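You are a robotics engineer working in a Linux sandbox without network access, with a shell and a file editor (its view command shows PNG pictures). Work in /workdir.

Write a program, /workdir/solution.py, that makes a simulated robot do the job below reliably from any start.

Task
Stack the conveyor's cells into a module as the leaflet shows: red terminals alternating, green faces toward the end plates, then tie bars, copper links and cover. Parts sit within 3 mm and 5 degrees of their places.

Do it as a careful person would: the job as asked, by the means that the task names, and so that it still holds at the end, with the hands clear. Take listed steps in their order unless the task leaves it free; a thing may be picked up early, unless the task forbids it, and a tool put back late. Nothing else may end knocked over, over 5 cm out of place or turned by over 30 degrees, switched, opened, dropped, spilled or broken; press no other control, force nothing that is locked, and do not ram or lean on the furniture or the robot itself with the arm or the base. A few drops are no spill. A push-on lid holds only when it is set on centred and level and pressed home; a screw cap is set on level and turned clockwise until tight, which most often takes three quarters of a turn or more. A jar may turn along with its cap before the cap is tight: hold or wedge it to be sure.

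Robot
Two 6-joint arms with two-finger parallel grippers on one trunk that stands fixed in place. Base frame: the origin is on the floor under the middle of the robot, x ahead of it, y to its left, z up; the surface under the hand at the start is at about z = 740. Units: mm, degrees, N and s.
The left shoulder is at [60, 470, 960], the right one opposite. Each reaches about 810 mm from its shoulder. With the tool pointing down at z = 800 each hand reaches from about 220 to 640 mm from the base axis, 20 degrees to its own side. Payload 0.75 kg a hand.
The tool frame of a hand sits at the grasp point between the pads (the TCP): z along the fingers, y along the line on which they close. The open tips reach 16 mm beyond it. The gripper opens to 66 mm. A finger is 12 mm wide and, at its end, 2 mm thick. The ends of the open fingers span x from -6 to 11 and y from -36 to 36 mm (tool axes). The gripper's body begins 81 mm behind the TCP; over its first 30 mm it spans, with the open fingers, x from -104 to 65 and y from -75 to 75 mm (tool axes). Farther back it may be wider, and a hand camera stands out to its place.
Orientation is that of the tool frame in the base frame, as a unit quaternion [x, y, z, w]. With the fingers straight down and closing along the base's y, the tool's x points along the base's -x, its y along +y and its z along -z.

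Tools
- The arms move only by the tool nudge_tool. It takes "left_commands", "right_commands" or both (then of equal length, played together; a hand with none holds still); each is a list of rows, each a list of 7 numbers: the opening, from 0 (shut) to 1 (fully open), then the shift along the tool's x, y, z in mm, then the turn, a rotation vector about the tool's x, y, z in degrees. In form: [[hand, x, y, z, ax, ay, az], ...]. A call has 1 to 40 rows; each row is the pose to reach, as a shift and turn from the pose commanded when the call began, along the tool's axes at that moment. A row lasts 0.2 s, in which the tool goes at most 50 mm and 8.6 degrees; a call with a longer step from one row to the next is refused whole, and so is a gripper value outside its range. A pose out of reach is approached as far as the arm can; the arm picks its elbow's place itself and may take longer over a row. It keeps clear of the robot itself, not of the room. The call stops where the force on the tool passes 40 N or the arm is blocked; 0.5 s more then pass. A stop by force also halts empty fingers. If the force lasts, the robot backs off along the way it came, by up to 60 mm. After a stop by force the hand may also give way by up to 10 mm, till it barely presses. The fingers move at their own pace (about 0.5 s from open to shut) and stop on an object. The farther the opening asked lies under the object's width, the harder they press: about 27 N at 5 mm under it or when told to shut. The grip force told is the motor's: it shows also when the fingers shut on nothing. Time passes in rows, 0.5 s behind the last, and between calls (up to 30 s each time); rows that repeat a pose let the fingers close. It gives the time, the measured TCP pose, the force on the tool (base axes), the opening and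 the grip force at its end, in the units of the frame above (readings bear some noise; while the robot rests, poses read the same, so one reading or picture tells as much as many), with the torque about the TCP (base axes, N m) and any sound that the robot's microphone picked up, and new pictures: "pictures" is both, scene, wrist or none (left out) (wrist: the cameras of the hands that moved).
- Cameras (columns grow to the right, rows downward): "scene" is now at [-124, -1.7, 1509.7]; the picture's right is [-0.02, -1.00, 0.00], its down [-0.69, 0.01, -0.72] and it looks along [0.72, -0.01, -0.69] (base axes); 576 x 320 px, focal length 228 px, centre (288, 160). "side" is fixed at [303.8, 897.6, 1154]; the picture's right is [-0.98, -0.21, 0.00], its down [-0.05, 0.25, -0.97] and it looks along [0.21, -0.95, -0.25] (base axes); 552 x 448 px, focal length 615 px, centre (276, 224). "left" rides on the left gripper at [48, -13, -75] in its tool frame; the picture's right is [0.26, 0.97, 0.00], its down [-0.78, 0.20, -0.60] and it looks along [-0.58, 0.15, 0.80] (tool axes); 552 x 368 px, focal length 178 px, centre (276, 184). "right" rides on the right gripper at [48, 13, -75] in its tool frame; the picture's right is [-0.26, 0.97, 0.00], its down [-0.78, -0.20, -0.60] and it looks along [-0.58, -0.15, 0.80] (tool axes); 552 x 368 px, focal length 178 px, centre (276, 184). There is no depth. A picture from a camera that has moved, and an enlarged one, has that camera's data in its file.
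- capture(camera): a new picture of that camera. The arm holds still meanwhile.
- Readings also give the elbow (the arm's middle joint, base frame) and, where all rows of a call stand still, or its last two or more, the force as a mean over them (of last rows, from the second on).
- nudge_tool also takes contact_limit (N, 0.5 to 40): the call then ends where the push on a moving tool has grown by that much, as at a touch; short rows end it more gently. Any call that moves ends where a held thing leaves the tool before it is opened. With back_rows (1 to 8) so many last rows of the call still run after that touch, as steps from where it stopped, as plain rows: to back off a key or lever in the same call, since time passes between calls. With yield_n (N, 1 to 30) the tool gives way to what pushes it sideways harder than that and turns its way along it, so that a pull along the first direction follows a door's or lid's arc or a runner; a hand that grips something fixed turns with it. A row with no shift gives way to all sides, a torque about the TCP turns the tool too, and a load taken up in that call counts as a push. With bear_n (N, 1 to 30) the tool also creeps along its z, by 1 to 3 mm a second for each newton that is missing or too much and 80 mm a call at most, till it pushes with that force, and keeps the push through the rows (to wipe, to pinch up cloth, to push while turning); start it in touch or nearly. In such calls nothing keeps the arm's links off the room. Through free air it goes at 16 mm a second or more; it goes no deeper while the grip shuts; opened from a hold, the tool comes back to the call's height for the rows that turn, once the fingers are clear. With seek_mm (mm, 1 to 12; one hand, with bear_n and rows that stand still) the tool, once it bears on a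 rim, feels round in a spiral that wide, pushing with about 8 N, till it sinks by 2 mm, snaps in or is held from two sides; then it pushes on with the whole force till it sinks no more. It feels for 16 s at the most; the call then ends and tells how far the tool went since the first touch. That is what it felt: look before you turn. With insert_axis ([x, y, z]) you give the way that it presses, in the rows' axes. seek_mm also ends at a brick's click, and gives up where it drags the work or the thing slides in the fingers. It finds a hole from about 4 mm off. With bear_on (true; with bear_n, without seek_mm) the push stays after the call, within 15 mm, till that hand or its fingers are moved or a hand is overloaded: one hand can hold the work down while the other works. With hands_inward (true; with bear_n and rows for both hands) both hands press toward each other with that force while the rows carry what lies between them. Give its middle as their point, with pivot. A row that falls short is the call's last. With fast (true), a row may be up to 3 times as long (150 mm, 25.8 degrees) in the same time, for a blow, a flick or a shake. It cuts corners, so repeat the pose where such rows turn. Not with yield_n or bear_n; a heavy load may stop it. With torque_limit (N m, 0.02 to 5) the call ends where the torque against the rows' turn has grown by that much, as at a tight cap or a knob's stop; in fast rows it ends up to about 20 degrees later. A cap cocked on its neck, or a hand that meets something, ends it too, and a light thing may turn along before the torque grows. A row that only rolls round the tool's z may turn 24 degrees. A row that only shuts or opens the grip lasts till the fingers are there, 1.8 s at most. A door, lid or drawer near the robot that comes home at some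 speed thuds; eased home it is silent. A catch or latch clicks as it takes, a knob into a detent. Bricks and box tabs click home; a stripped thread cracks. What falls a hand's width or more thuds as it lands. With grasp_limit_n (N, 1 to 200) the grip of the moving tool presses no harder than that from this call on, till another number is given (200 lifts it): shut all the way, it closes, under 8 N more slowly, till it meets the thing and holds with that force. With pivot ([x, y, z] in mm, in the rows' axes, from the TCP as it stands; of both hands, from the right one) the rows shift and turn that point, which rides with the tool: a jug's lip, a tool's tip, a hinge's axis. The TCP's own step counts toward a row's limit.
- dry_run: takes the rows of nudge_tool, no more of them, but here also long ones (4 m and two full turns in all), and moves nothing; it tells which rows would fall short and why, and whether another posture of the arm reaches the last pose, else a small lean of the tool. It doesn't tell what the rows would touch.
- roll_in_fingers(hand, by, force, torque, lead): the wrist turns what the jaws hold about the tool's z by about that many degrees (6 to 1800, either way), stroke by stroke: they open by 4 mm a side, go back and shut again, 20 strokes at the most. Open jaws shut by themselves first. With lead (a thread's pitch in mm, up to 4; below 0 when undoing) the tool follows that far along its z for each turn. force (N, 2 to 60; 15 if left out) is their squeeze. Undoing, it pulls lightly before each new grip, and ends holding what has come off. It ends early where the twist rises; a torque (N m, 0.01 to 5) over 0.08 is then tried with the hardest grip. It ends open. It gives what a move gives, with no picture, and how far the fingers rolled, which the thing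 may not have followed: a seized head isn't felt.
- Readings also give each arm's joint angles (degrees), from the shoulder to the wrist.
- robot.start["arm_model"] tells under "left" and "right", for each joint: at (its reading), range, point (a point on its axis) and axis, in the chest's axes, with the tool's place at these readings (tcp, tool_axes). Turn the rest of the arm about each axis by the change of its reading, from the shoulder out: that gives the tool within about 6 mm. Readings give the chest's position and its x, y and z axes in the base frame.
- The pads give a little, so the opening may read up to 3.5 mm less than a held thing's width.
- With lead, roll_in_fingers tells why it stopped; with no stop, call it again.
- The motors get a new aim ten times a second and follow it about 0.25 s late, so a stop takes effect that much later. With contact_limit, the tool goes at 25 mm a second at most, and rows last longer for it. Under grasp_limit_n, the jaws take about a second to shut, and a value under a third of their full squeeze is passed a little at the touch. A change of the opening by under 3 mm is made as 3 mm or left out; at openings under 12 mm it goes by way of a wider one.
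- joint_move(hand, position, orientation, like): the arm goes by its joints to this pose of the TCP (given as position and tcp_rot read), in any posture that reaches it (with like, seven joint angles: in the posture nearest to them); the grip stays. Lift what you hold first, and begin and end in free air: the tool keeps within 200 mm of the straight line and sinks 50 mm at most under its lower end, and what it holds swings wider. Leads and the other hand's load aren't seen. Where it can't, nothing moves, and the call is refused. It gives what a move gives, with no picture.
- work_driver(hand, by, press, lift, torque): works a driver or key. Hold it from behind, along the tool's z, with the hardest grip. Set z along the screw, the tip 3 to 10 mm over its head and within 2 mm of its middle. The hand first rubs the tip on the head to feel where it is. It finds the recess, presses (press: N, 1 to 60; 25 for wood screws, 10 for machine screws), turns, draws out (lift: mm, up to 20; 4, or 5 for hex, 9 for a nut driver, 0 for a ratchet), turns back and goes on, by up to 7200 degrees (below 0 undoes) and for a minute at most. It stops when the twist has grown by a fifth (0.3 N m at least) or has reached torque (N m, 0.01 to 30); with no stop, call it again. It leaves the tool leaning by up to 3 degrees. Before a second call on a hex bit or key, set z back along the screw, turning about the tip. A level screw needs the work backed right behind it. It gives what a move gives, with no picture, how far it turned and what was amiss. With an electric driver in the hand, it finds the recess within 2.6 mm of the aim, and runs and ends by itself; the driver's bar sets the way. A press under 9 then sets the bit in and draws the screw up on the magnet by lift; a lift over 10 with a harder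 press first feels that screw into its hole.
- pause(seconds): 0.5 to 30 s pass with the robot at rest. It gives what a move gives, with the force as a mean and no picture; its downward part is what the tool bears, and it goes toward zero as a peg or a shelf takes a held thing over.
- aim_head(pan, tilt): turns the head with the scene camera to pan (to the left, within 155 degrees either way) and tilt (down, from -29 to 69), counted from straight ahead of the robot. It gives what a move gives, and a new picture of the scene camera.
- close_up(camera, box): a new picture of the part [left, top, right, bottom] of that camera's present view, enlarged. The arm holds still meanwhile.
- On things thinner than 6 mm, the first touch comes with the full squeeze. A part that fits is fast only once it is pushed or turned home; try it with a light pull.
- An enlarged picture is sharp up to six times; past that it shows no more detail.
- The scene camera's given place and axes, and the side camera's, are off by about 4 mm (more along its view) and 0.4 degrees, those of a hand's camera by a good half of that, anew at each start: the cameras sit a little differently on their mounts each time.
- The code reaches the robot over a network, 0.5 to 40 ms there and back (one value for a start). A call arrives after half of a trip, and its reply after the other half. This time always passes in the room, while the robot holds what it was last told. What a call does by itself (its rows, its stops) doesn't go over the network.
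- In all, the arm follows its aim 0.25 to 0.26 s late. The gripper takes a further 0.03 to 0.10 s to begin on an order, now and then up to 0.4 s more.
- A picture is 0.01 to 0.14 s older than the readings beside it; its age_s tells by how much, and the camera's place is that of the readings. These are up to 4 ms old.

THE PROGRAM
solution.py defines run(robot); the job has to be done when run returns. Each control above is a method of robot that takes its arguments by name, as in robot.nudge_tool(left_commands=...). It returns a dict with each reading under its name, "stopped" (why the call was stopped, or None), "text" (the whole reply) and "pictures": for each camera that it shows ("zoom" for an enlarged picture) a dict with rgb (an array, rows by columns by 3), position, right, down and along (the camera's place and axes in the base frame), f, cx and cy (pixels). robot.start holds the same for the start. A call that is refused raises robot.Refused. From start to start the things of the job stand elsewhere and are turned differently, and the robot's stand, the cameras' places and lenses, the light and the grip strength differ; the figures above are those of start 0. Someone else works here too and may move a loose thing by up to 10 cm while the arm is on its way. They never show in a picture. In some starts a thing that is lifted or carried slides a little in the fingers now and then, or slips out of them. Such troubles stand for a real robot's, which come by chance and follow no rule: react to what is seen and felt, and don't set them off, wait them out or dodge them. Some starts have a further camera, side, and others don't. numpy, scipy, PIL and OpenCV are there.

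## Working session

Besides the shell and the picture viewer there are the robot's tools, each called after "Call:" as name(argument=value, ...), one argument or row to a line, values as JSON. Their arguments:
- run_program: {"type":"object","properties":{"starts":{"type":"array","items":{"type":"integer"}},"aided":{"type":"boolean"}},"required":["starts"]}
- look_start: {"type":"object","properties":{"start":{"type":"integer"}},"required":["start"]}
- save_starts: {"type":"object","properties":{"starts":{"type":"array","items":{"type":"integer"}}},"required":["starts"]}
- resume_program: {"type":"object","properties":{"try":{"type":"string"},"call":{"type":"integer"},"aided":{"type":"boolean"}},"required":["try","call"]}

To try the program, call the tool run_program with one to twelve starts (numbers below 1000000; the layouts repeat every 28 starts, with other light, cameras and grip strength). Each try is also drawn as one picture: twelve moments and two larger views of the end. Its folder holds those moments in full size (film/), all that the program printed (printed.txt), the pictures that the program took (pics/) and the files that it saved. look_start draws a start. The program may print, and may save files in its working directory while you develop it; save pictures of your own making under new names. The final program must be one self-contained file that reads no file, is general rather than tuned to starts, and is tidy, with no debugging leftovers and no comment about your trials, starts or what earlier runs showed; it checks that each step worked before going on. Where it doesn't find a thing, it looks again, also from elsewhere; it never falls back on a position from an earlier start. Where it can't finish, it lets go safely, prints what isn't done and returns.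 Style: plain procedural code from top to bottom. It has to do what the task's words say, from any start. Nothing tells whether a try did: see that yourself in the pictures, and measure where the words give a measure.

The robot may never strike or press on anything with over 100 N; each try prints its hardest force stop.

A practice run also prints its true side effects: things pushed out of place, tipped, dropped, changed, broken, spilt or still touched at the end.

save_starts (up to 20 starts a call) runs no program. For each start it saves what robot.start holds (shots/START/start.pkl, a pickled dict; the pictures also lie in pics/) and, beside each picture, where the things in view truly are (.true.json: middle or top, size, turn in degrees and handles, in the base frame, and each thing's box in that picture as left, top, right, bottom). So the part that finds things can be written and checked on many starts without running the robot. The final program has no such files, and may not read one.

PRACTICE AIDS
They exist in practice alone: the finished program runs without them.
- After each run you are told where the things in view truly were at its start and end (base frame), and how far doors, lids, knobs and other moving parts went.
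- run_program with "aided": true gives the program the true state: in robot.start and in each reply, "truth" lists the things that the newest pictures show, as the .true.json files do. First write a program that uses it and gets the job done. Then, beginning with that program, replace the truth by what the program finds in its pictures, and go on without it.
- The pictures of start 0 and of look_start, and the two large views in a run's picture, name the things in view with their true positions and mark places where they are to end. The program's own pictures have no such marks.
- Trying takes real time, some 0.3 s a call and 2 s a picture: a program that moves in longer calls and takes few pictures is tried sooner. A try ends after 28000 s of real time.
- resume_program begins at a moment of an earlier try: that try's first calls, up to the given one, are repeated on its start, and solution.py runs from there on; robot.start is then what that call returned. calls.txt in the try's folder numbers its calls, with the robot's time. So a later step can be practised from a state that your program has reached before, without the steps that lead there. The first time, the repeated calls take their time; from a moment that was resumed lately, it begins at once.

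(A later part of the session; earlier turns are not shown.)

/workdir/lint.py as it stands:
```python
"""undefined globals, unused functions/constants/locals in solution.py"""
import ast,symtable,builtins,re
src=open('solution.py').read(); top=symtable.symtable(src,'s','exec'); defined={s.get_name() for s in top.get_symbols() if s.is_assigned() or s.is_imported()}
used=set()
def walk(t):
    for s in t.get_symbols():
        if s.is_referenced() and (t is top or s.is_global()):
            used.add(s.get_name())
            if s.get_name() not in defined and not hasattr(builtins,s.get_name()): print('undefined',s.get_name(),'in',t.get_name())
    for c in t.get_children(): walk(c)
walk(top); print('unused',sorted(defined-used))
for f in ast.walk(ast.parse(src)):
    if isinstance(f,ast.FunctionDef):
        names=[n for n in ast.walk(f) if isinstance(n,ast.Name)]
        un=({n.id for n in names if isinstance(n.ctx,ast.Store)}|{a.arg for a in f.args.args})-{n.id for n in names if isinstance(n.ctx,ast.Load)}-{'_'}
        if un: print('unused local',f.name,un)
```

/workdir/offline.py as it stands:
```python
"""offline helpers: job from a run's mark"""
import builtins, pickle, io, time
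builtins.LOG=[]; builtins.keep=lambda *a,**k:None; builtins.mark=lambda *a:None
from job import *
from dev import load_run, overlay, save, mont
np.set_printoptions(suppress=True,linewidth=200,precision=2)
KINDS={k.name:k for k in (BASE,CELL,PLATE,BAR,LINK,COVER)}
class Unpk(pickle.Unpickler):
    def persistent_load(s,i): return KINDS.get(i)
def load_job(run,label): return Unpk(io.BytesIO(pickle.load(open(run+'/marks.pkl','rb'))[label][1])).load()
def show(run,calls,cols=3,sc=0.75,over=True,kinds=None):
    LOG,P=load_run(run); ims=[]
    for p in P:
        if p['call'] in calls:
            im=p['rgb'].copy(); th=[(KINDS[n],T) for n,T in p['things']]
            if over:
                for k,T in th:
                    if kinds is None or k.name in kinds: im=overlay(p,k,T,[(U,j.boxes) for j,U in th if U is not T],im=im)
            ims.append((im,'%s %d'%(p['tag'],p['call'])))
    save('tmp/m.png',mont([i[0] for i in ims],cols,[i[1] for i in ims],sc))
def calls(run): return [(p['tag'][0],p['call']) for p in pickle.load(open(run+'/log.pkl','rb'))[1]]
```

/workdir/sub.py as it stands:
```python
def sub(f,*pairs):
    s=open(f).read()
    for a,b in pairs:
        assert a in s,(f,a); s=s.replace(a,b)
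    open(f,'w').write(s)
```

Call:
run_program(
  starts=[0,3,4,5],
)

```text
start 0: the program ran to its end; ended at 1505 s after 870 calls; force stops 0; side effects: none; picture: runs/024_start0/film.png
truly, at the start (base frame, mm): green-faced short cell middle [333.0, 117.0, 842.0], turned -180.0 degrees; short cell middle [405.0, 117.0, 842.0], turned -180.0 degrees; short cell middle [477.0, 117.0, 842.0], turned -180.0 degrees; short cell middle [549.0, 117.0, 842.0], turned -180.0 degrees; short cell middle [333.0, 283.0, 842.0], turned -180.0 degrees; short cell middle [405.0, 283.0, 842.0], turned -180.0 degrees; short cell middle [549.0, 283.0, 842.0], turned -180.0 degrees; green-faced short cell middle [477.0, 283.0, 842.0], turned -180.0 degrees; eared end plate middle [663.0, -214.0, 802.0], turned -12.0 degrees; tie bar middle [412.0, -541.0, 745.0], turned -89.0 degrees; eared end plate middle [608.0, -101.0, 802.0], turned 0.0 degrees; tie bar middle [464.0, -539.0, 745.0], turned -84.0 degrees; copper link middle [282.0, -592.0, 745.0], turned 112.0 degrees; copper link middle [360.0, -454.0, 745.0], turned -114.0 degrees; copper link middle [286.0, -519.0, 745.0], turned 72.0 degrees; copper link middle [308.0, -714.0, 745.0], turned -10.0 degrees
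truly, at the end (base frame, mm): green-faced short cell middle [454.0, -285.0, 816.0], turned -90.0 degrees; short cell middle [452.0, -259.0, 816.0], turned 90.0 degrees; short cell middle [452.0, -232.0, 816.0], turned -90.0 degrees; short cell middle [453.0, -206.0, 816.0], turned 90.0 degrees; short cell middle [453.0, -179.0, 816.0], turned -90.0 degrees; short cell middle [454.0, -152.0, 816.0], turned 90.0 degrees; short cell middle [453.0, -125.0, 816.0], turned -90.0 degrees; green-faced short cell middle [453.0, -99.0, 816.0], turned 90.0 degrees; eared end plate middle [452.0, -308.0, 826.0], turned -90.0 degrees; tie bar middle [479.0, -191.0, 862.0], turned -90.0 degrees; eared end plate middle [454.0, -73.0, 826.0], turned 90.0 degrees; tie bar middle [427.0, -190.0, 862.0], turned -91.0 degrees; copper link middle [397.0, -193.0, 864.0], turned 89.0 degrees; copper link middle [510.0, -166.0, 864.0], turned -93.0 degrees; copper link middle [508.0, -220.0, 864.0], turned 88.0 degrees; copper link middle [397.0, -246.0, 864.0], turned -88.0 degrees

start 3: the program ran to its end; ended at 1295 s after 758 calls; force stops 0; side effects: none; picture: runs/024_start3/film.png
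truly, at the start (base frame, mm): green-faced short cell middle [333.0, 67.0, 842.0], turned -180.0 degrees; short cell middle [405.0, 67.0, 842.0], turned -180.0 degrees; short cell middle [477.0, 67.0, 842.0], turned -180.0 degrees; short cell middle [549.0, 67.0, 842.0], turned -180.0 degrees; short cell middle [333.0, 233.0, 842.0], turned -180.0 degrees; short cell middle [405.0, 233.0, 842.0], turned -180.0 degrees; short cell middle [549.0, 233.0, 842.0], turned -180.0 degrees; green-faced short cell middle [477.0, 233.0, 842.0], turned -180.0 degrees; eared end plate middle [610.0, -333.0, 802.0], turned 2.0 degrees; tie bar middle [400.0, -555.0, 745.0], turned -90.0 degrees; eared end plate middle [672.0, -174.0, 802.0], turned 12.0 degrees; tie bar middle [458.0, -549.0, 745.0], turned -87.0 degrees; copper link middle [290.0, -400.0, 745.0], turned -9.0 degrees; copper link middle [372.0, -741.0, 745.0], turned 119.0 degrees; copper link middle [347.0, -540.0, 745.0], turned 73.0 degrees; copper link middle [294.0, -700.0, 745.0], turned -56.0 degrees
truly, at the end (base frame, mm): green-faced short cell middle [452.0, -335.0, 816.0], turned -90.0 degrees; short cell middle [454.0, -309.0, 816.0], turned 90.0 degrees; short cell middle [452.0, -203.0, 816.0], turned 90.0 degrees; short cell middle [453.0, -176.0, 816.0], turned -90.0 degrees; short cell middle [453.0, -282.0, 816.0], turned -90.0 degrees; short cell middle [453.0, -256.0, 816.0], turned 90.0 degrees; short cell middle [453.0, -229.0, 816.0], turned -90.0 degrees; green-faced short cell middle [453.0, -149.0, 816.0], turned 91.0 degrees; eared end plate middle [452.0, -358.0, 826.0], turned 90.0 degrees; tie bar middle [478.0, -241.0, 861.0], turned -90.0 degrees; eared end plate middle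 [453.0, -123.0, 826.0], turned -90.0 degrees; tie bar middle [426.0, -241.0, 861.0], turned -90.0 degrees; copper link middle [509.0, -162.0, 864.0], turned -89.0 degrees; copper link middle [397.0, -243.0, 864.0], turned 90.0 degrees; copper link middle [509.0, -216.0, 864.0], turned 90.0 degrees; copper link middle [396.0, -190.0, 864.0], turned -92.0 degrees

start 4: the program ran to its end; ended at 429 s after 226 calls; force stops 1, the hardest at 45 N; side effects: pm cell is still touched; picture: runs/024_start4/film.png
truly, at the start (base frame, mm): green-faced short cell middle [333.0, 267.0, 842.0], turned -180.0 degrees; short cell middle [405.0, 267.0, 842.0], turned -180.0 degrees; short cell middle [477.0, 267.0, 842.0], turned -180.0 degrees; short cell middle [549.0, 267.0, 842.0], turned -180.0 degrees; short cell middle [333.0, 433.0, 842.0], turned -180.0 degrees; short cell middle [405.0, 433.0, 842.0], turned -180.0 degrees; short cell middle [549.0, 433.0, 842.0], turned -180.0 degrees; green-faced short cell middle [477.0, 433.0, 842.0], turned -180.0 degrees; eared end plate middle [664.0, -132.0, 802.0], turned 8.0 degrees; tie bar middle [404.0, -341.0, 745.0], turned -85.0 degrees; eared end plate middle [643.0, 83.0, 802.0], turned -4.0 degrees; tie bar middle [473.0, -335.0, 745.0], turned -82.0 degrees; copper link middle [287.0, -246.0, 745.0], turned 93.0 degrees; copper link middle [318.0, -388.0, 745.0], turned -42.0 degrees; copper link middle [408.0, -579.0, 745.0], turned -176.0 degrees; copper link middle [296.0, -50.0, 745.0], turned -77.0 degrees
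truly, at the end (base frame, mm): green-faced short cell middle [452.0, -136.0, 816.0], turned -90.0 degrees; short cell middle [540.0, -562.0, 792.0], turned 90.0 degrees; short cell middle [417.0, -110.0, 849.0], turned 90.0 degrees; short cell middle [549.0, 267.0, 842.0], turned -180.0 degrees; short cell middle [333.0, 433.0, 842.0], turned -180.0 degrees; short cell middle [405.0, 433.0, 842.0], turned -180.0 degrees; short cell middle [549.0, 433.0, 842.0], turned -180.0 degrees; green-faced short cell middle [477.0, 433.0, 842.0], turned -180.0 degrees; eared end plate middle [454.0, -158.0, 826.0], turned -90.0 degrees; tie bar middle [404.0, -341.0, 745.0], turned -85.0 degrees; eared end plate middle [643.0, 83.0, 802.0], turned -4.0 degrees; tie bar middle [473.0, -335.0, 745.0], turned -82.0 degrees; copper link middle [287.0, -246.0, 745.0], turned 93.0 degrees; copper link middle [318.0, -388.0, 745.0], turned -42.0 degrees; copper link middle [408.0, -579.0, 745.0], turned -176.0 degrees; copper link middle [296.0, -50.0, 745.0], turned -77.0 degrees

start 5: the program ran to its end; ended at 1397 s after 811 calls; force stops 0; side effects: none; picture: runs/024_start5/film.png
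truly, at the start (base frame, mm): green-faced short cell middle [333.0, 67.0, 842.0], turned -180.0 degrees; short cell middle [405.0, 67.0, 842.0], turned -180.0 degrees; short cell middle [477.0, 67.0, 842.0], turned -180.0 degrees; short cell middle [549.0, 67.0, 842.0], turned -180.0 degrees; short cell middle [333.0, 233.0, 842.0], turned -180.0 degrees; short cell middle [405.0, 233.0, 842.0], turned -180.0 degrees; short cell middle [549.0, 233.0, 842.0], turned -180.0 degrees; green-faced short cell middle [477.0, 233.0, 842.0], turned -180.0 degrees; eared end plate middle [661.0, -292.0, 802.0], turned -11.0 degrees; tie bar middle [388.0, -544.0, 745.0], turned -92.0 degrees; eared end plate middle [598.0, -120.0, 802.0], turned -2.0 degrees; tie bar middle [430.0, -648.0, 745.0], turned -91.0 degrees; copper link middle [582.0, -260.0, 745.0], turned 63.0 degrees; copper link middle [444.0, -451.0, 745.0], turned -113.0 degrees; copper link middle [316.0, -762.0, 745.0], turned -42.0 degrees; copper link middle [302.0, -521.0, 745.0], turned -81.0 degrees
truly, at the end (base frame, mm): green-faced short cell middle [452.0, -335.0, 816.0], turned -90.0 degrees; short cell middle [453.0, -309.0, 816.0], turned 90.0 degrees; short cell middle [453.0, -282.0, 816.0], turned -90.0 degrees; short cell middle [452.0, -174.0, 816.0], turned -90.0 degrees; short cell middle [452.0, -256.0, 816.0], turned 90.0 degrees; short cell middle [452.0, -228.0, 816.0], turned -90.0 degrees; short cell middle [452.0, -201.0, 816.0], turned 90.0 degrees; green-faced short cell middle [452.0, -145.0, 816.0], turned 90.0 degrees; eared end plate middle [452.0, -358.0, 826.0], turned -90.0 degrees; tie bar middle [480.0, -240.0, 862.0], turned -90.0 degrees; eared end plate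 middle [454.0, -123.0, 826.0], turned -90.0 degrees; tie bar middle [428.0, -240.0, 862.0], turned -90.0 degrees; copper link middle [545.0, -544.0, 767.0], turned -60.0 degrees; copper link middle [508.0, -215.0, 864.0], turned -89.0 degrees; copper link middle [396.0, -242.0, 864.0], turned -90.0 degrees; copper link middle [508.0, -270.0, 864.0], turned -88.0 degrees
```

```bash
cd /workdir; for s in 0 3 4 5; do echo "#### $s"; cat runs/024_start$s/printed.txt; grep -E "^env|^scipy|^==|PLAN|RESULT|STOP|>>|LOST|SLIP|FOUND|FAILED|not seen|Error|Not done" runs/024_start$s/out.txt | cut -c1-170 | sed 's/{.*}//' ; grep "== end" runs/024_start$s/out.txt; done | head -330
```

```text
#### 0
env  2 2
scipy_openblas_set_num_threads 1
scipy_openblas_set_num_threads64_ 1
== start call 0 t 0 wall 0 cpu 1 
== s0 call 40 t 84 wall 154 cpu 15 
PLAN r c13 L37x q50H>53H(147,-476,0) end plate [ 671.2  -213.48  740.  ]
PLAN r c6 L15 q40>31 end plate [ 606.15 -664.07  740.  ]
  RESULT end plate 0.94 [-0.7   1.32 -0.23]
== s1 call 87 t 169 wall 316 cpu 19 
PLAN r c14 L45x q49H>55H(147,-476,0) end plate [ 615.27 -100.96  740.  ]
== p call 101 t 202 wall 378 cpu 21 
PLAN r c11 L30 q47H>51H(7,4,22) cell [337.77 116.74 789.5 ]
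PLAN r c4 L8 q32>21 cell [ 466.78 -185.71  762.  ]
  RESULT cell 0.89 [ 0.72 -0.33  0.  ]
== s2 call 157 t 297 wall 543 cpu 24 
PLAN r c9 L8 q31>51(147,-206,0) copper link [ 304.19 -182.42  740.  ]
SLIPPED copper link [ 306.56 -183.3   737.13]
FAILED
PLAN r c9 L0 q28>24(-113,-476,0) copper link [ 306.56 -183.3   740.  ]
LOST copper link [ 306.56 -183.3   740.  ]
FAILED
FOUND copper link [312.12 -95.   740.  ] 0.97 [ 5.55 88.3   0.    0.    0.    4.33]
PLAN r c9 L8 q34>38(87,-266,0) copper link [312.12 -95.   740.  ]
PLAN l c9 L15 q26>50H(-173,95,0) cell [410.26 116.9  789.5 ]
PLAN r c4 L8 q31>31 cell [289.09 -94.23 740.  ]
  RESULT cell 0.86 [-1.08 -1.27  0.04]
== s3 call 237 t 442 wall 810 cpu 34 
PLAN l c10 L15 q36H>50H(-173,95,0) cell [482.13 117.13 789.5 ]
PLAN r c4 L8 q31>25 cell [288.3  -94.36 740.  ]
  RESULT cell 0.85 [-0.97 -1.3  -0.05]
== s4 call 282 t 525 wall 963 cpu 37 
PLAN l c11 L30 q46H>49H(-153,65,0) cell [554.48 117.36 789.5 ]
PLAN r c4 L8 q28>36 cell [ 308.17 -125.45  740.  ]
  RESULT cell 0.86 [ 0.39 -1.81  0.11]
== s5 call 339 t 622 wall 1138 cpu 40 
PLAN l c9 L15 q1>50H(-173,95,0) cell [338.68 281.82 789.5 ]
   >> 350 nudge_tool stopped in row 6 (left hand): the held thing left the tool; the commanded pose is now the measured one
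STOP [ 342.37  280.06 1013.95] [ 27.54  -8.84 110.11  11.89  71.26 112.64] 0.0
FAILED
SLIPPED cell [ 292.08 -101.67  774.09]
PLAN r c4 L8 q30>31 cell [ 292.08 -101.67  740.  ]
LOST cell [ 292.08 -101.67  740.  ]
FAILED
FOUND cell [338.41 283.93 789.5 ] 0.76 [ 46.33 385.6   49.5    0.     0.    -0.39]
PLAN l c9 L15 q11>50H(-173,95,0) cell [338.41 283.93 789.5 ]
PLAN r c4 L8 q31>39H cell [288.13 -93.07 740.  ]
  RESULT cell 0.88 [-0.09 -2.42  0.1 ]
== s6 call 404 t 752 wall 1349 cpu 47 
PLAN l c9 L15 q12>50H(-173,95,0) cell [410.4  282.07 789.5 ]
PLAN r c4 L8 q31>42H cell [288.88 -93.23 740.  ]
  RESULT cell 0.85 [ 0.38 -2.85  0.03]
== s7 call 461 t 848 wall 1507 cpu 50 
PLAN l c10 L15 q35H>50H(-173,95,0) cell [554.95 282.67 789.5 ]
PLAN r c4 L8 q31>37H cell [289.35 -91.99 740.  ]
   >> 485 nudge_tool stopped in row 7 (right hand): the held thing left the tool; the commanded pose is now the measured one
STOP [294.09 -86.17 860.35] [ 61.75  29.89  85.58  -6.81  72.79 -25.36] 0.0
SLIPPED cell [294.82 -86.61 767.59]
FAILED
PLAN r c4 L8 q25>46H cell [294.82 -86.61 740.  ]
  RESULT cell 0.85 [-0.09 -3.48  0.32]
== s8 call 522 t 957 wall 1673 cpu 54 
PLAN l c9 L15 q23>50H(-173,95,0) cell [480.95 281.88 789.5 ]
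PLAN r c4 L8 q24>41H cell [289.   -93.78 740.  ]
  RESULT cell 0.78 [-0.32 -2.91  0.21]
== s9 call 576 t 1054 wall 1832 cpu 58 
PLAN r c6 L15 q40>39 end plate [ 607.89 -664.86  740.  ]
  RESULT end plate 0.95 [ 0.61 -1.2  -0.11]
== s10 call 629 t 1127 wall 1961 cpu 61 
PLAN r c4 L8 q26>39 tie bar [ 420.37 -540.57  740.  ]
  RESULT tie bar 0.96 [-1.17  0.84 -0.11]
== s11 call 648 t 1158 wall 2016 cpu 63 
PLAN r c4 L8 q31>31 tie bar [ 472.  -538.6  740. ]
  RESULT tie bar 0.95 [-1.5  -0.21 -0.5 ]
== s12 call 680 t 1203 wall 2097 cpu 65 
PLAN r c9 L30 q20>40 copper link [ 366.6  -381.05  740.  ]
  RESULT copper link 0.62 [-1.08 -2.16  0.28]
== s13 call 707 t 1247 wall 2179 cpu 68 
PLAN r c4 L8 q19>41 copper link [ 366.82 -452.5   740.  ]
  RESULT copper link 0.81 [ 0.58 -2.82 -1.93]
== s14 call 732 t 1283 wall 2248 cpu 70 
PLAN r c5 L8 q14>41 copper link [ 292.37 -517.24  740.  ]
  RESULT copper link 0.87 [-1.74 -1.82 -1.12]
== s15 call 751 t 1315 wall 2305 cpu 72 
PLAN r c5 L8 q38>31 copper link [ 545.22 -454.89  740.  ]
  RESULT copper link 0.89 [ 0.95 -2.19  2.39]
== s16 call 774 t 1349 wall 2364 cpu 74 
PLAN r c6 L8 q21>34 copper link [ 358.44 -546.23  740.  ]
  RESULT copper link 0.76 [ 0.1  -2.49  1.12]
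== s17 call 793 t 1379 wall 2424 cpu 76 
PLAN r c6 L8 q17>21 copper link [ 288.47 -589.04  740.  ]
  RESULT copper link 0.91 [ 0.48 -2.13 -0.78]
== s18 call 819 t 1419 wall 2506 cpu 79 
PLAN r c6 L8 q27>16 copper link [ 315.01 -711.15  740.  ]
  RESULT copper link 0.88 [-1.26 -1.81  1.89]
== s19 call 838 t 1450 wall 2572 cpu 82 
PLAN r c6 L23 q61>42 cover [ 704.71 -549.14  740.  ]
  RESULT cover 0.7 [-3.11 -0.02 -0.18]
== end call 870 t 1505 wall 2666 cpu 85 
== end call 870 t 1505 wall 2666 cpu 85 {'joint_move': 12, 'aim_head': 3, 'close_up': 186, 'nudge_tool': 2380}
#### 3
env  2 2
scipy_openblas_set_num_threads 1
scipy_openblas_set_num_threads64_ 1
== start call 0 t 0 wall 0 cpu 1 
== s0 call 38 t 79 wall 142 cpu 15 
FOUND copper link [ 668.41 -329.96  740.  ] 0.69 [ 11.9    9.17   0.     0.     0.   138.02]
PLAN r c6 L15a10 q44>26 end plate [ 613.15 -332.65  740.  ]
  RESULT end plate 0.87 [-0.44  1.76  0.06]
== s1 call 64 t 123 wall 229 cpu 18 
PLAN r c12 L45x q45H>49(128,-197,0) end plate [ 674.81 -173.05  740.  ]
== p call 78 t 151 wall 281 cpu 20 
PLAN r c7 L30 q37H>40 cell [332.23  66.39 789.5 ]
  RESULT cell 0.91 [-1.05 -0.3  -0.15]
== s2 call 114 t 204 wall 387 cpu 22 
PLAN l c11 L23 q29>47H(-124,306,50) cell [404.67  66.82 789.5 ]
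PLAN r c7 L30 q36H>41 cell [330.01  67.3  789.5 ]
  RESULT cell 0.89 [ 0.33 -0.89 -0.03]
== s3 call 170 t 302 wall 562 cpu 25 
PLAN l c10 L8 q7>27(-124,306,50) cell [332.28 231.52 789.5 ]
PLAN r c7 L30 q37H>43H cell [332.3   67.41 789.5 ]
  RESULT cell 0.86 [-0.87 -1.44 -0.06]
== s4 call 221 t 388 wall 729 cpu 29 
PLAN l c10 L8 q17>35H(-124,306,50) cell [403.79 231.86 789.5 ]
PLAN r c7 L30 q36H>45H cell [330.18  67.02 789.5 ]
  RESULT cell 0.87 [-0.63 -2.11 -0.2 ]
== s5 call 264 t 470 wall 880 cpu 32 
PLAN l c13 L8a5 q43H>45H(-52,306,50) cell [547.57 232.75 789.5 ]
PLAN r c8 L30a5 q43H>48H cell [403.41  68.21 789.5 ]
  RESULT cell 0.87 [-0.55 -2.42 -0.01]
== s6 call 311 t 554 wall 1025 cpu 36 
PLAN l c11 L23 q40H>47H(-124,306,50) cell [475.76  66.98 789.5 ]
PLAN r c6 L23 q40H>45H cell [331.21  66.34 789.5 ]
  RESULT cell 0.85 [-0.39 -2.6  -0.15]
== s7 call 366 t 652 wall 1198 cpu 41 
PLAN r c9 L8 q28>32(-132,-527,0) copper link [ 295.12 -188.35  740.  ]
PLAN l c12 L37 q51H>54H(-153,73,0) cell [548.5  67.4 789.5]
PLAN r c4 L8 q22>30 cell [ 303.5  -165.71  740.  ]
  RESULT cell 0.83 [ 0.22 -2.32  0.35]
== s8 call 432 t 772 wall 1406 cpu 46 
PLAN l c9 L8 q28>35H(-124,306,50) cell [475.45 232.34 789.5 ]
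PLAN r c7 L23 q40H>53H cell [331.74  67.92 789.5 ]
  RESULT cell 0.74 [-0.28 -3.12  0.71]
== s9 call 492 t 875 wall 1582 cpu 50 
PLAN r c4 L8 q44>43 end plate [ 582.71 -435.58  740.  ]
  RESULT end plate 0.86 [-0.2  -1.69 -0.06]
== s10 call 520 t 917 wall 1654 cpu 53 
PLAN r c4 L8 q23>32 tie bar [ 404.28 -555.3   740.  ]
  RESULT tie bar 0.98 [-1.59  0.82 -0.06]
== s11 call 544 t 953 wall 1723 cpu 55 
PLAN r c4 L8 q30>24 tie bar [ 462.27 -549.03  740.  ]
  RESULT tie bar 0.97 [-0.99 -0.25 -0.08]
== s12 call 577 t 1000 wall 1810 cpu 58 
PLAN r c5 L8 q16>39 copper link [ 292.35 -398.38  740.  ]
  RESULT copper link 0.88 [-0.04 -3.07  1.02]
== s13 call 598 t 1032 wall 1870 cpu 59 
PLAN r c4 L8 q19>40 copper link [ 349.64 -538.49  740.  ]
  RESULT copper link 0.8 [-1.09 -2.62  0.19]
== s14 call 617 t 1064 wall 1928 cpu 61 
PLAN r c5 L8 q17>30 copper link [ 294.62 -600.48  740.  ]
  RESULT copper link 0.87 [ 0.24 -1.52 -0.07]
== s15 call 636 t 1095 wall 1992 cpu 63 
PLAN r c9 L15 q65>32 copper link [ 668.41 -329.96  740.  ]
  RESULT copper link 0.65 [-0.58 -0.91 -0.74]
== s16 call 663 t 1137 wall 2067 cpu 65 
PLAN r c6 L8 q24>20 copper link [ 296.31 -697.54  740.  ]
  RESULT copper link 0.82 [-0.06 -3.74 -1.24]
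== s17 call 681 t 1168 wall 2128 cpu 67 
PLAN r c6 L8 q34>15 copper link [ 374.51 -738.75  740.  ]
  RESULT copper link 0.84 [ 0.06 -0.74 -0.22]
== s18 call 701 t 1201 wall 2195 cpu 69 
PLAN r c6 L8 q32>15 copper link [ 324.14 -764.85  740.  ]
  RESULT copper link 0.81 [ 0.26 -0.38  1.04]
== s19 call 724 t 1240 wall 2275 cpu 71 
PLAN r c5 L8 q57>21 cover [ 616.62 -646.69  740.  ]
  RESULT cover 0.64 [-0.19  2.44 -1.27]
== end call 758 t 1295 wall 2381 cpu 75 
== end call 758 t 1295 wall 2381 cpu 75 {'joint_move': 12, 'aim_head': 3, 'close_up': 178, 'nudge_tool': 2114}
#### 4
env  2 2
scipy_openblas_set_num_threads64_ 1
scipy_openblas_set_num_threads 1
== start call 0 t 0 wall 0 cpu 1 
== s0 call 42 t 86 wall 156 cpu 15 
PLAN r c13 L45x q51H>54(67,-489,0) end plate [ 668.62 -133.66  740.  ]
PLAN r c4 L8 q25>39 end plate [ 524.7  -531.42  740.  ]
  RESULT end plate 0.85 [ 0.37  2.36 -0.51]
== s1 call 79 t 155 wall 290 cpu 18 
== p call 79 t 155 wall 297 cpu 25 
PLAN l c9 L15 q2>51H(-33,21,22) cell [334.34 263.83 789.5 ]
PLAN r c6 L15 q43H>50H cell [424.79 -19.69 762.  ]
  RESULT cell 0.93 [-0.72 -0.45 -0.04]
== s2 call 135 t 256 wall 477 cpu 28 
PLAN l c10 L8 q19>50H(-33,51,22) cell [406.19 263.88 789.5 ]
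   >> 145 nudge_tool stopped in row 40 (left hand): the held thing left the tool; the commanded pose is now the measured one
STOP [424.92  12.11 873.28] [ 50.78  48.87  49.18   2.13  75.5  141.17] 0.0
FAILED
SLIPPED cell [470.88  35.83 797.15]
PLAN l c12 L15 q48H>51H(-33,21,22) cell [470.88  35.83 762.  ]
LOST cell [470.88  35.83 762.  ]
FAILED
FOUND cell [431.23  21.02 762.  ] 0.74 [-39.65 -14.81   0.     0.     0.    -3.15]
PLAN r c11 L23 q47H>54H(87,-519,0) cell [431.23  21.02 762.  ]
PLAN l c10 L8 q29>50H(-33,51,22) cell [478.06 264.18 789.5 ]
PLAN r c8 L15a5 q46H>55H cell [423.83  11.21 762.  ]
   >> 226 nudge_tool stopped in row 2 (right hand): the force on the tool passed its limit at 45 N (the readings are from after the stop); the commanded pose is now the m
STOP [ 407.81 -109.93  876.74] [ 40.03  62.4   28.03  18.14 119.79  40.14] 27.5
FAILED
Not done: the cell of step 3 of 20 is not in place, nor any part after it.
== end call 226 t 429 wall 807 cpu 39 
== end call 226 t 429 wall 807 cpu 39 {'joint_move': 12, 'aim_head': 3, 'close_up': 73, 'nudge_tool': 679}
#### 5
env  2 2
scipy_openblas_set_num_threads 1
scipy_openblas_set_num_threads64_ 1
== start call 0 t 0 wall 0 cpu 1 
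== s0 call 38 t 79 wall 148 cpu 15 
PLAN r c11 L45x q39>31(-173,27,0) end plate [ 660.39 -297.17  740.  ]
PLAN r c4 L8 q5>22 end plate [ 278.98 -221.56  740.  ]
  RESULT end plate 0.94 [-0.45  1.7  -0.2 ]
== s1 call 76 t 146 wall 280 cpu 17 
PLAN r c14 L8a10 q64>46(88,-302,0) copper link [ 579.89 -264.98  740.  ]
== p call 102 t 186 wall 368 cpu 20 
PLAN r c7 L30 q36H>41 cell [327.69  60.55 789.5 ]
  RESULT cell 0.93 [-1.14 -0.52 -0.12]
== s2 call 146 t 248 wall 489 cpu 22 
PLAN l c9 L30 q27>53H(-173,87,0) cell [400.65  61.04 789.5 ]
PLAN r c4 L8 q22>27 cell [ 277.05 -156.52  740.  ]
  RESULT cell 0.86 [-0.53 -1.46 -0.  ]
== s3 call 190 t 330 wall 650 cpu 24 
PLAN l c11 L30 q38H>53H(-173,87,0) cell [472.06  61.22 789.5 ]
PLAN r c4 L8 q22>20 cell [ 277.84 -155.77  740.  ]
  RESULT cell 0.86 [-0.04 -1.56  0.06]
== s4 call 230 t 407 wall 793 cpu 27 
PLAN l c9 L30 q4>53H(-173,87,0) cell [327.93 225.74 789.5 ]
PLAN r c4 L8 q23>30 cell [ 280.38 -156.    740.  ]
  RESULT cell 0.83 [-0.74 -2.41  0.08]
== s5 call 273 t 489 wall 949 cpu 31 
PLAN l c9 L8 q17>27(-124,306,50) cell [399.3  225.95 789.5 ]
PLAN r c6 L23 q40H>43H cell [327.83  61.64 789.5 ]
  RESULT cell 0.84 [-0.17 -1.13 -0.02]
== s6 call 328 t 579 wall 1113 cpu 34 
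PLAN l c11 L30 q36H>53H(-173,87,0) cell [543.33 226.74 789.5 ]
PLAN r c4 L8 q22>35 cell [ 278.85 -156.15  740.  ]
  RESULT cell 0.82 [-0.7   0.01 -0.13]
== s7 call 380 t 671 wall 1277 cpu 38 
PLAN l c12 L37 q49H>56H(-173,57,0) cell [543.59  61.38 789.5 ]
PLAN r c4 L8 q19>30 cell [ 279.96 -186.42  740.  ]
  RESULT cell 0.84 [-0.81 -0.7  -0.06]
== s8 call 438 t 769 wall 1449 cpu 42 
PLAN l c9 L30 q24>53H(-173,87,0) cell [470.01 226.03 789.5 ]
PLAN r c4 L8 q23>41H cell [ 278.94 -155.45  740.  ]
  RESULT cell 0.74 [-0.97 -0.43  0.09]
== s9 call 481 t 851 wall 1592 cpu 46 
PLAN r c11 L30x q48H>53(28,-452,0) end plate [ 594.89 -125.4   740.  ]
PLAN r c4 L8 q33>43 end plate [ 476.95 -696.35  740.  ]
  RESULT end plate 0.89 [ 0.65 -1.98  0.25]
== s10 call 542 t 948 wall 1765 cpu 51 
PLAN r c4 L8 q23>32 tie bar [ 387.37 -549.59  740.  ]
  RESULT tie bar 0.97 [ 0.42  0.33 -0.27]
== s11 call 576 t 998 wall 1852 cpu 53 
PLAN r c4 L8 q31>24 tie bar [ 429.85 -653.21  740.  ]
  RESULT tie bar 0.95 [-0.16 -0.6  -0.57]
== s12 call 595 t 1027 wall 1909 cpu 55 
PLAN r c7 L8 q18>40 copper link [ 290.33 -339.42  740.  ]
  RESULT copper link 0.84 [-1.72 -0.81 -0.03]
== s13 call 625 t 1071 wall 1992 cpu 57 
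PLAN r c6 L8 q28>35 copper link [ 441.78 -455.53  740.  ]
  RESULT copper link 0.8 [-1.57 -2.7   0.87]
== s14 call 644 t 1099 wall 2048 cpu 59 
PLAN r c6 L15 q18>29 copper link [ 300.45 -525.72  740.  ]
  RESULT copper link 0.57 [-1.26 -0.78  1.46]
== s15 call 662 t 1128 wall 2101 cpu 61 
PLAN r c6 L8 q18>27 copper link [ 293.46 -586.01  740.  ]
  RESULT copper link 0.82 [-1.44 -1.87 -1.5 ]
== s16 call 686 t 1162 wall 2174 cpu 63 
PLAN r c6 L15 q40>18 copper link [ 548.13 -550.36  740.  ]
LOST copper link [ 548.13 -550.36  740.  ]
FAILED
FOUND copper link [ 563.31 -563.75  740.  ] 0.95 [ 15.18 -13.38   0.     0.     0.   179.84]
PLAN r c6 L8 q24>26 copper link [ 342.01 -674.4   740.  ]
  RESULT copper link 0.6 [-1.26 -2.74 -0.09]
== s17 call 709 t 1203 wall 2257 cpu 67 
PLAN r c6 L8 q33>15 copper link [ 314.14 -764.77  740.  ]
  RESULT copper link 0.86 [-0.65 -1.15 -0.01]
== s18 call 727 t 1236 wall 2315 cpu 70 
PLAN r c22 L45a10 q41>36(8,-392,0) copper link [ 563.31 -563.75  740.  ]
LOST copper link [ 563.31 -563.75  740.  ]
FAILED
FOUND copper link [ 563.3  -563.74  740.  ] 0.95 [-0.01  0.01  0.    0.    0.   -0.06]
PLAN r c24 L45a10 q41>36(8,-392,0) copper link [ 563.3  -563.74  740.  ]
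LOST copper link [ 563.3  -563.74  740.  ]
FAILED
FOUND copper link [ 563.3  -563.74  740.  ] 0.95 [-0.    0.    0.    0.    0.    0.04]
PLAN r c26 L45a10 q41>36(8,-392,0) copper link [ 563.3  -563.74  740.  ]
LOST copper link [ 563.3  -563.74  740.  ]
FAILED
FOUND copper link [ 563.31 -563.75  740.  ] 0.95 [ 0.02 -0.01  0.    0.    0.    0.  ]
PLAN r c28 L45a10 q41>36(8,-392,0) copper link [ 563.31 -563.75  740.  ]
LOST copper link [ 563.31 -563.75  740.  ]
FAILED
FOUND copper link [ 563.31 -563.75  740.  ] 0.95 [-0. -0.  0.  0.  0.  0.]
PLAN r c30 L45a10 q41>36(8,-392,0) copper link [ 563.31 -563.75  740.  ]
LOST copper link [ 563.31 -563.75  740.  ]
FAILED
FOUND copper link [ 563.3  -563.76  740.  ] 0.95 [-0.01 -0.    0.    0.    0.    0.01]
PLAN r c32 L45a10 q41>36(8,-392,0) copper link [ 563.3  -563.76  740.  ]
LOST copper link [ 563.3  -563.76  740.  ]
FAILED
FOUND copper link [ 563.3  -563.73  740.  ] 0.95 [-0.01  0.02  0.    0.    0.   -0.06]
PLAN r c34 L45a10 q41>36(8,-392,0) copper link [ 563.3  -563.73  740.  ]
LOST copper link [ 563.3  -563.73  740.  ]
FAILED
FOUND copper link [ 563.31 -563.74  740.  ] 0.95 [ 0.01 -0.    0.    0.    0.    0.04]
PLAN r c36 L45a10 q41>36(8,-392,0) copper link [ 563.31 -563.74  740.  ]
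LOST copper link [ 563.31 -563.74  740.  ]
FAILED
FOUND copper link [ 563.32 -563.75  740.  ] 0.95 [ 0.01 -0.01  0.    0.    0.   -0.01]
PLAN r c38 L45a10 q41>36(8,-392,0) copper link [ 563.32 -563.75  740.  ]
LOST copper link [ 563.32 -563.75  740.  ]
FAILED
FOUND copper link [ 563.3  -563.74  740.  ] 0.95 [-0.02  0.    0.    0.    0.    0.  ]
PLAN r c40 L45a10 q41>36(8,-392,0) copper link [ 563.3  -563.74  740.  ]
LOST copper link [ 563.3  -563.74  740.  ]
FAILED
FOUND copper link [ 563.31 -563.75  740.  ] 0.95 [ 0.01 -0.01  0.    0.    0.   -0.02]
PLAN r c42 L45a10 q41>36(8,-392,0) copper link [ 563.31 -563.75  740.  ]
LOST copper link [ 563.31 -563.75  740.  ]
FAILED
FOUND copper link [ 563.3  -563.74  740.  ] 0.95 [-0.01  0.01  0.    0.    0.    0.02]
```

View /workdir/runs/024_start0/film.png

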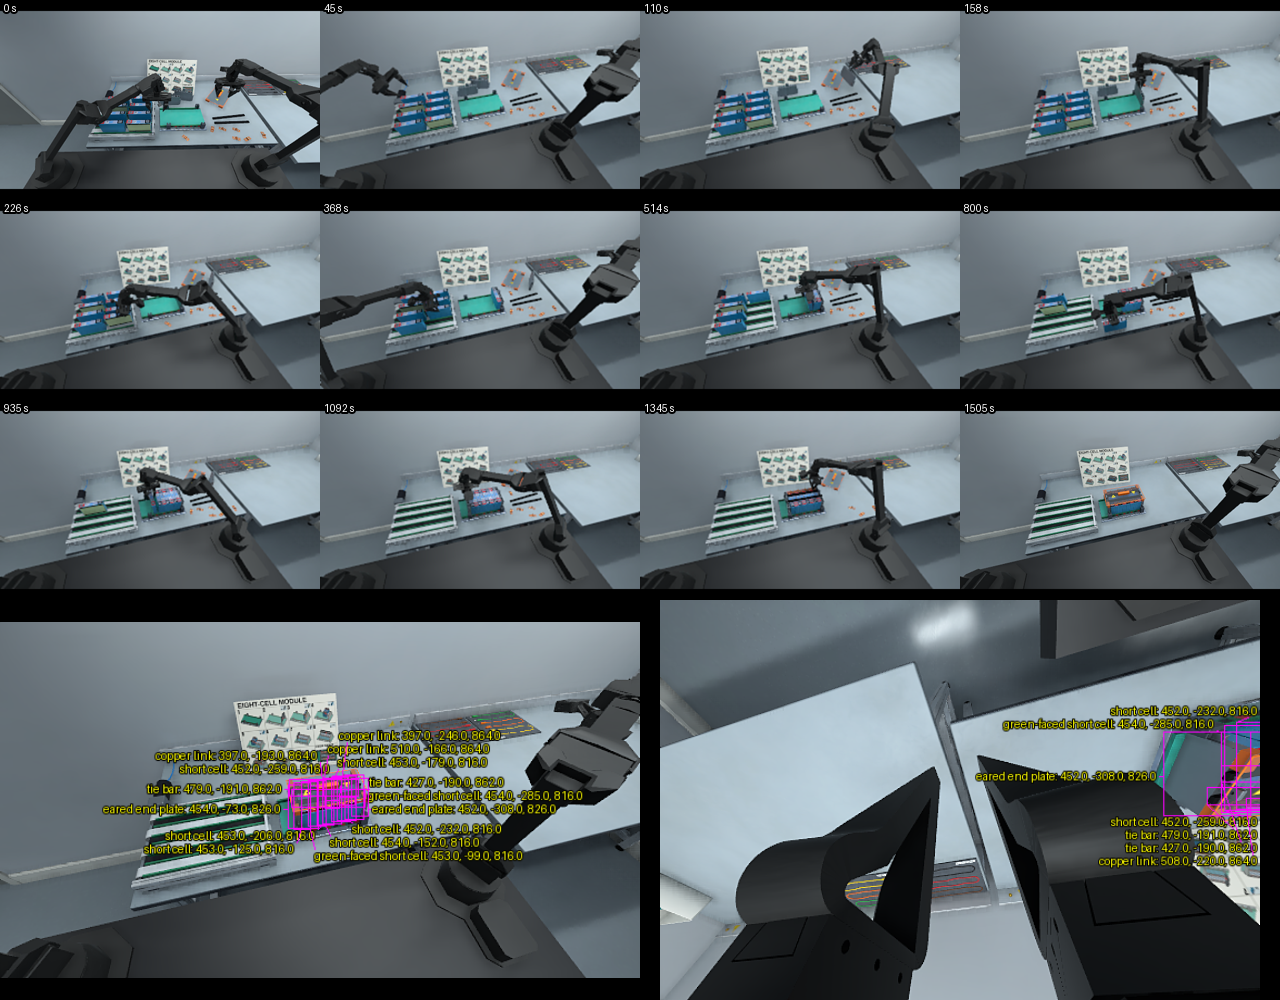

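```bash
cd /workdir
grep -A2 "  base" runs/024_start3/out.txt | grep -v "^--\|other\|travel\|==" | head -50; python3 -c "
from offline import *
print(calls('runs/024_start3')[-60:])
show('runs/024_start3',[64,114,311,492,520,577,724,757],4,0.72)"
```

```text
  base 0.81 [ 0.4  -1.71  1.33 -0.11 -0.15  0.05] [0.1  0.17 0.33 0.12 0.14 0.05]
  RESULT end plate 0.87 [-0.44  1.76  0.06]
  base 0.83 [-0.25  1.33 -0.28 -0.16  0.29  0.18] [0.14 0.22 0.36 0.1  0.13 0.04]
  RESULT cell 0.91 [-1.05 -0.3  -0.15]
  base 0.85 [ 0.21  0.43  0.61 -0.02  0.14 -0.14] [0.18 0.28 0.45 0.12 0.15 0.05]
  RESULT cell 0.89 [ 0.33 -0.89 -0.03]
  base 0.83 [ 0.6   1.25  1.1   0.21  0.06 -0.09] [0.21 0.32 0.59 0.13 0.16 0.06]
  RESULT cell 0.86 [-0.87 -1.44 -0.06]
  base 0.84 [ 0.51  1.22  0.61  0.21  0.03 -0.09] [0.31 0.36 0.81 0.17 0.18 0.11]
  RESULT cell 0.87 [-0.63 -2.11 -0.2 ]
  base 0.8 [-0.26 -0.05  0.71 -0.02  0.02 -0.1 ] [0.28 0.27 0.72 0.17 0.19 0.1 ]
  RESULT cell 0.87 [-0.55 -2.42 -0.01]
  base 0.83 [ 0.29  0.04  1.27  0.03 -0.12 -0.16] [0.24 0.2  0.69 0.16 0.19 0.08]
  RESULT cell 0.85 [-0.39 -2.6  -0.15]
  base 0.79 [ 0.76  0.21  0.37  0.12 -0.04  0.19] [0.25 0.19 0.59 0.18 0.22 0.1 ]
  RESULT cell 0.83 [ 0.22 -2.32  0.35]
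  base 0.7 [-0.2   1.55  1.99  0.23  0.02 -0.11] [0.19 0.19 0.42 0.15 0.2  0.06]
  RESULT cell 0.74 [-0.28 -3.12  0.71]
  base 0.86 [ 0.16  1.77  2.    0.1  -0.06  0.05] [0.18 0.19 0.56 0.16 0.19 0.05]
  RESULT end plate 0.86 [-0.2  -1.69 -0.06]
  base 0.88 [ 1.56 -0.65  0.54 -0.05 -0.18  0.2 ] [0.78 0.63 1.04 0.19 0.22 0.29]
  RESULT tie bar 0.98 [-1.59  0.82 -0.06]
  base 0.91 [-0.39 -0.88 -0.08 -0.13  0.01  0.01] [1.29 1.66 1.06 0.27 0.26 0.3 ]
  RESULT tie bar 0.97 [-0.99 -0.25 -0.08]
  base 0.85 [-0.21 -0.05  0.65  0.04  0.14  0.06] [0.25 0.23 0.76 0.19 0.19 0.1 ]
  RESULT copper link 0.88 [-0.04 -3.07  1.02]
  base 0.85 [ 1.24 -0.95 -0.11 -0.07 -0.07  0.25] [0.2  0.83 0.96 0.2  0.21 0.14]
  RESULT copper link 0.8 [-1.09 -2.62  0.19]
  base 0.89 [-0.2   0.94  0.8   0.19  0.04  0.2 ] [0.18 2.06 1.08 0.33 0.21 0.12]
  RESULT copper link 0.87 [ 0.24 -1.52 -0.07]
  base 0.79 [ 0.71 -1.51  1.19 -0.11  0.01 -0.14] [0.28 0.24 0.97 0.18 0.21 0.09]
  RESULT copper link 0.65 [-0.58 -0.91 -0.74]
  base 0.88 [-0.73  0.9   0.65  0.24 -0.05 -0.22] [0.23 0.41 0.69 0.19 0.2  0.08]
  RESULT copper link 0.82 [-0.06 -3.74 -1.24]
  base 0.89 [ 0.75 -0.09  1.21 -0.03 -0.13 -0.19] [0.24 0.48 0.78 0.2  0.21 0.1 ]
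  RESULT copper link 0.84 [ 0.06 -0.74 -0.22]
  base 0.89 [ 0.03 -1.57  0.35 -0.13 -0.01 -0.11] [0.31 0.3  1.1  0.18 0.2  0.17]
  RESULT copper link 0.81 [ 0.26 -0.38  1.04]
  base 0.99 [-0.55 -0.36  0.22 -0.04  0.07 -0.03] [0.83 0.71 0.93 0.22 0.21 0.25]
  RESULT cover 0.64 [-0.19  2.44 -1.27]
[('r', 522), ('r', 528), ('r', 530), ('r', 537), ('r', 541), ('r', 544), ('r', 546), ('r', 552), ('r', 554), ('r', 566), ('r', 574), ('r', 577), ('r', 579), ('r', 584), ('r', 586), ('r', 591), ('r', 595), ('r', 598), ('r', 600), ('r', 605), ('r', 607), ('r', 610), ('r', 614), ('r', 617), ('r', 619), ('r', 624), ('r', 626), ('r', 629), ('r', 633), ('r', 636), ('r', 638), ('r', 647), ('r', 649), ('r', 653), ('r', 660), ('r', 663), ('r', 665), ('r', 670), ('r', 672), ('r', 675), ('r', 678), ('r', 681), ('r', 683), ('r', 689), ('r', 691), ('r', 694), ('r', 698), ('r', 701), ('r', 703), ('r', 708), ('r', 710), ('r', 715), ('r', 721), ('r', 724), ('r', 726), ('r', 734), ('r', 736), ('r', 741), ('r', 754), ('r', 757)]
```

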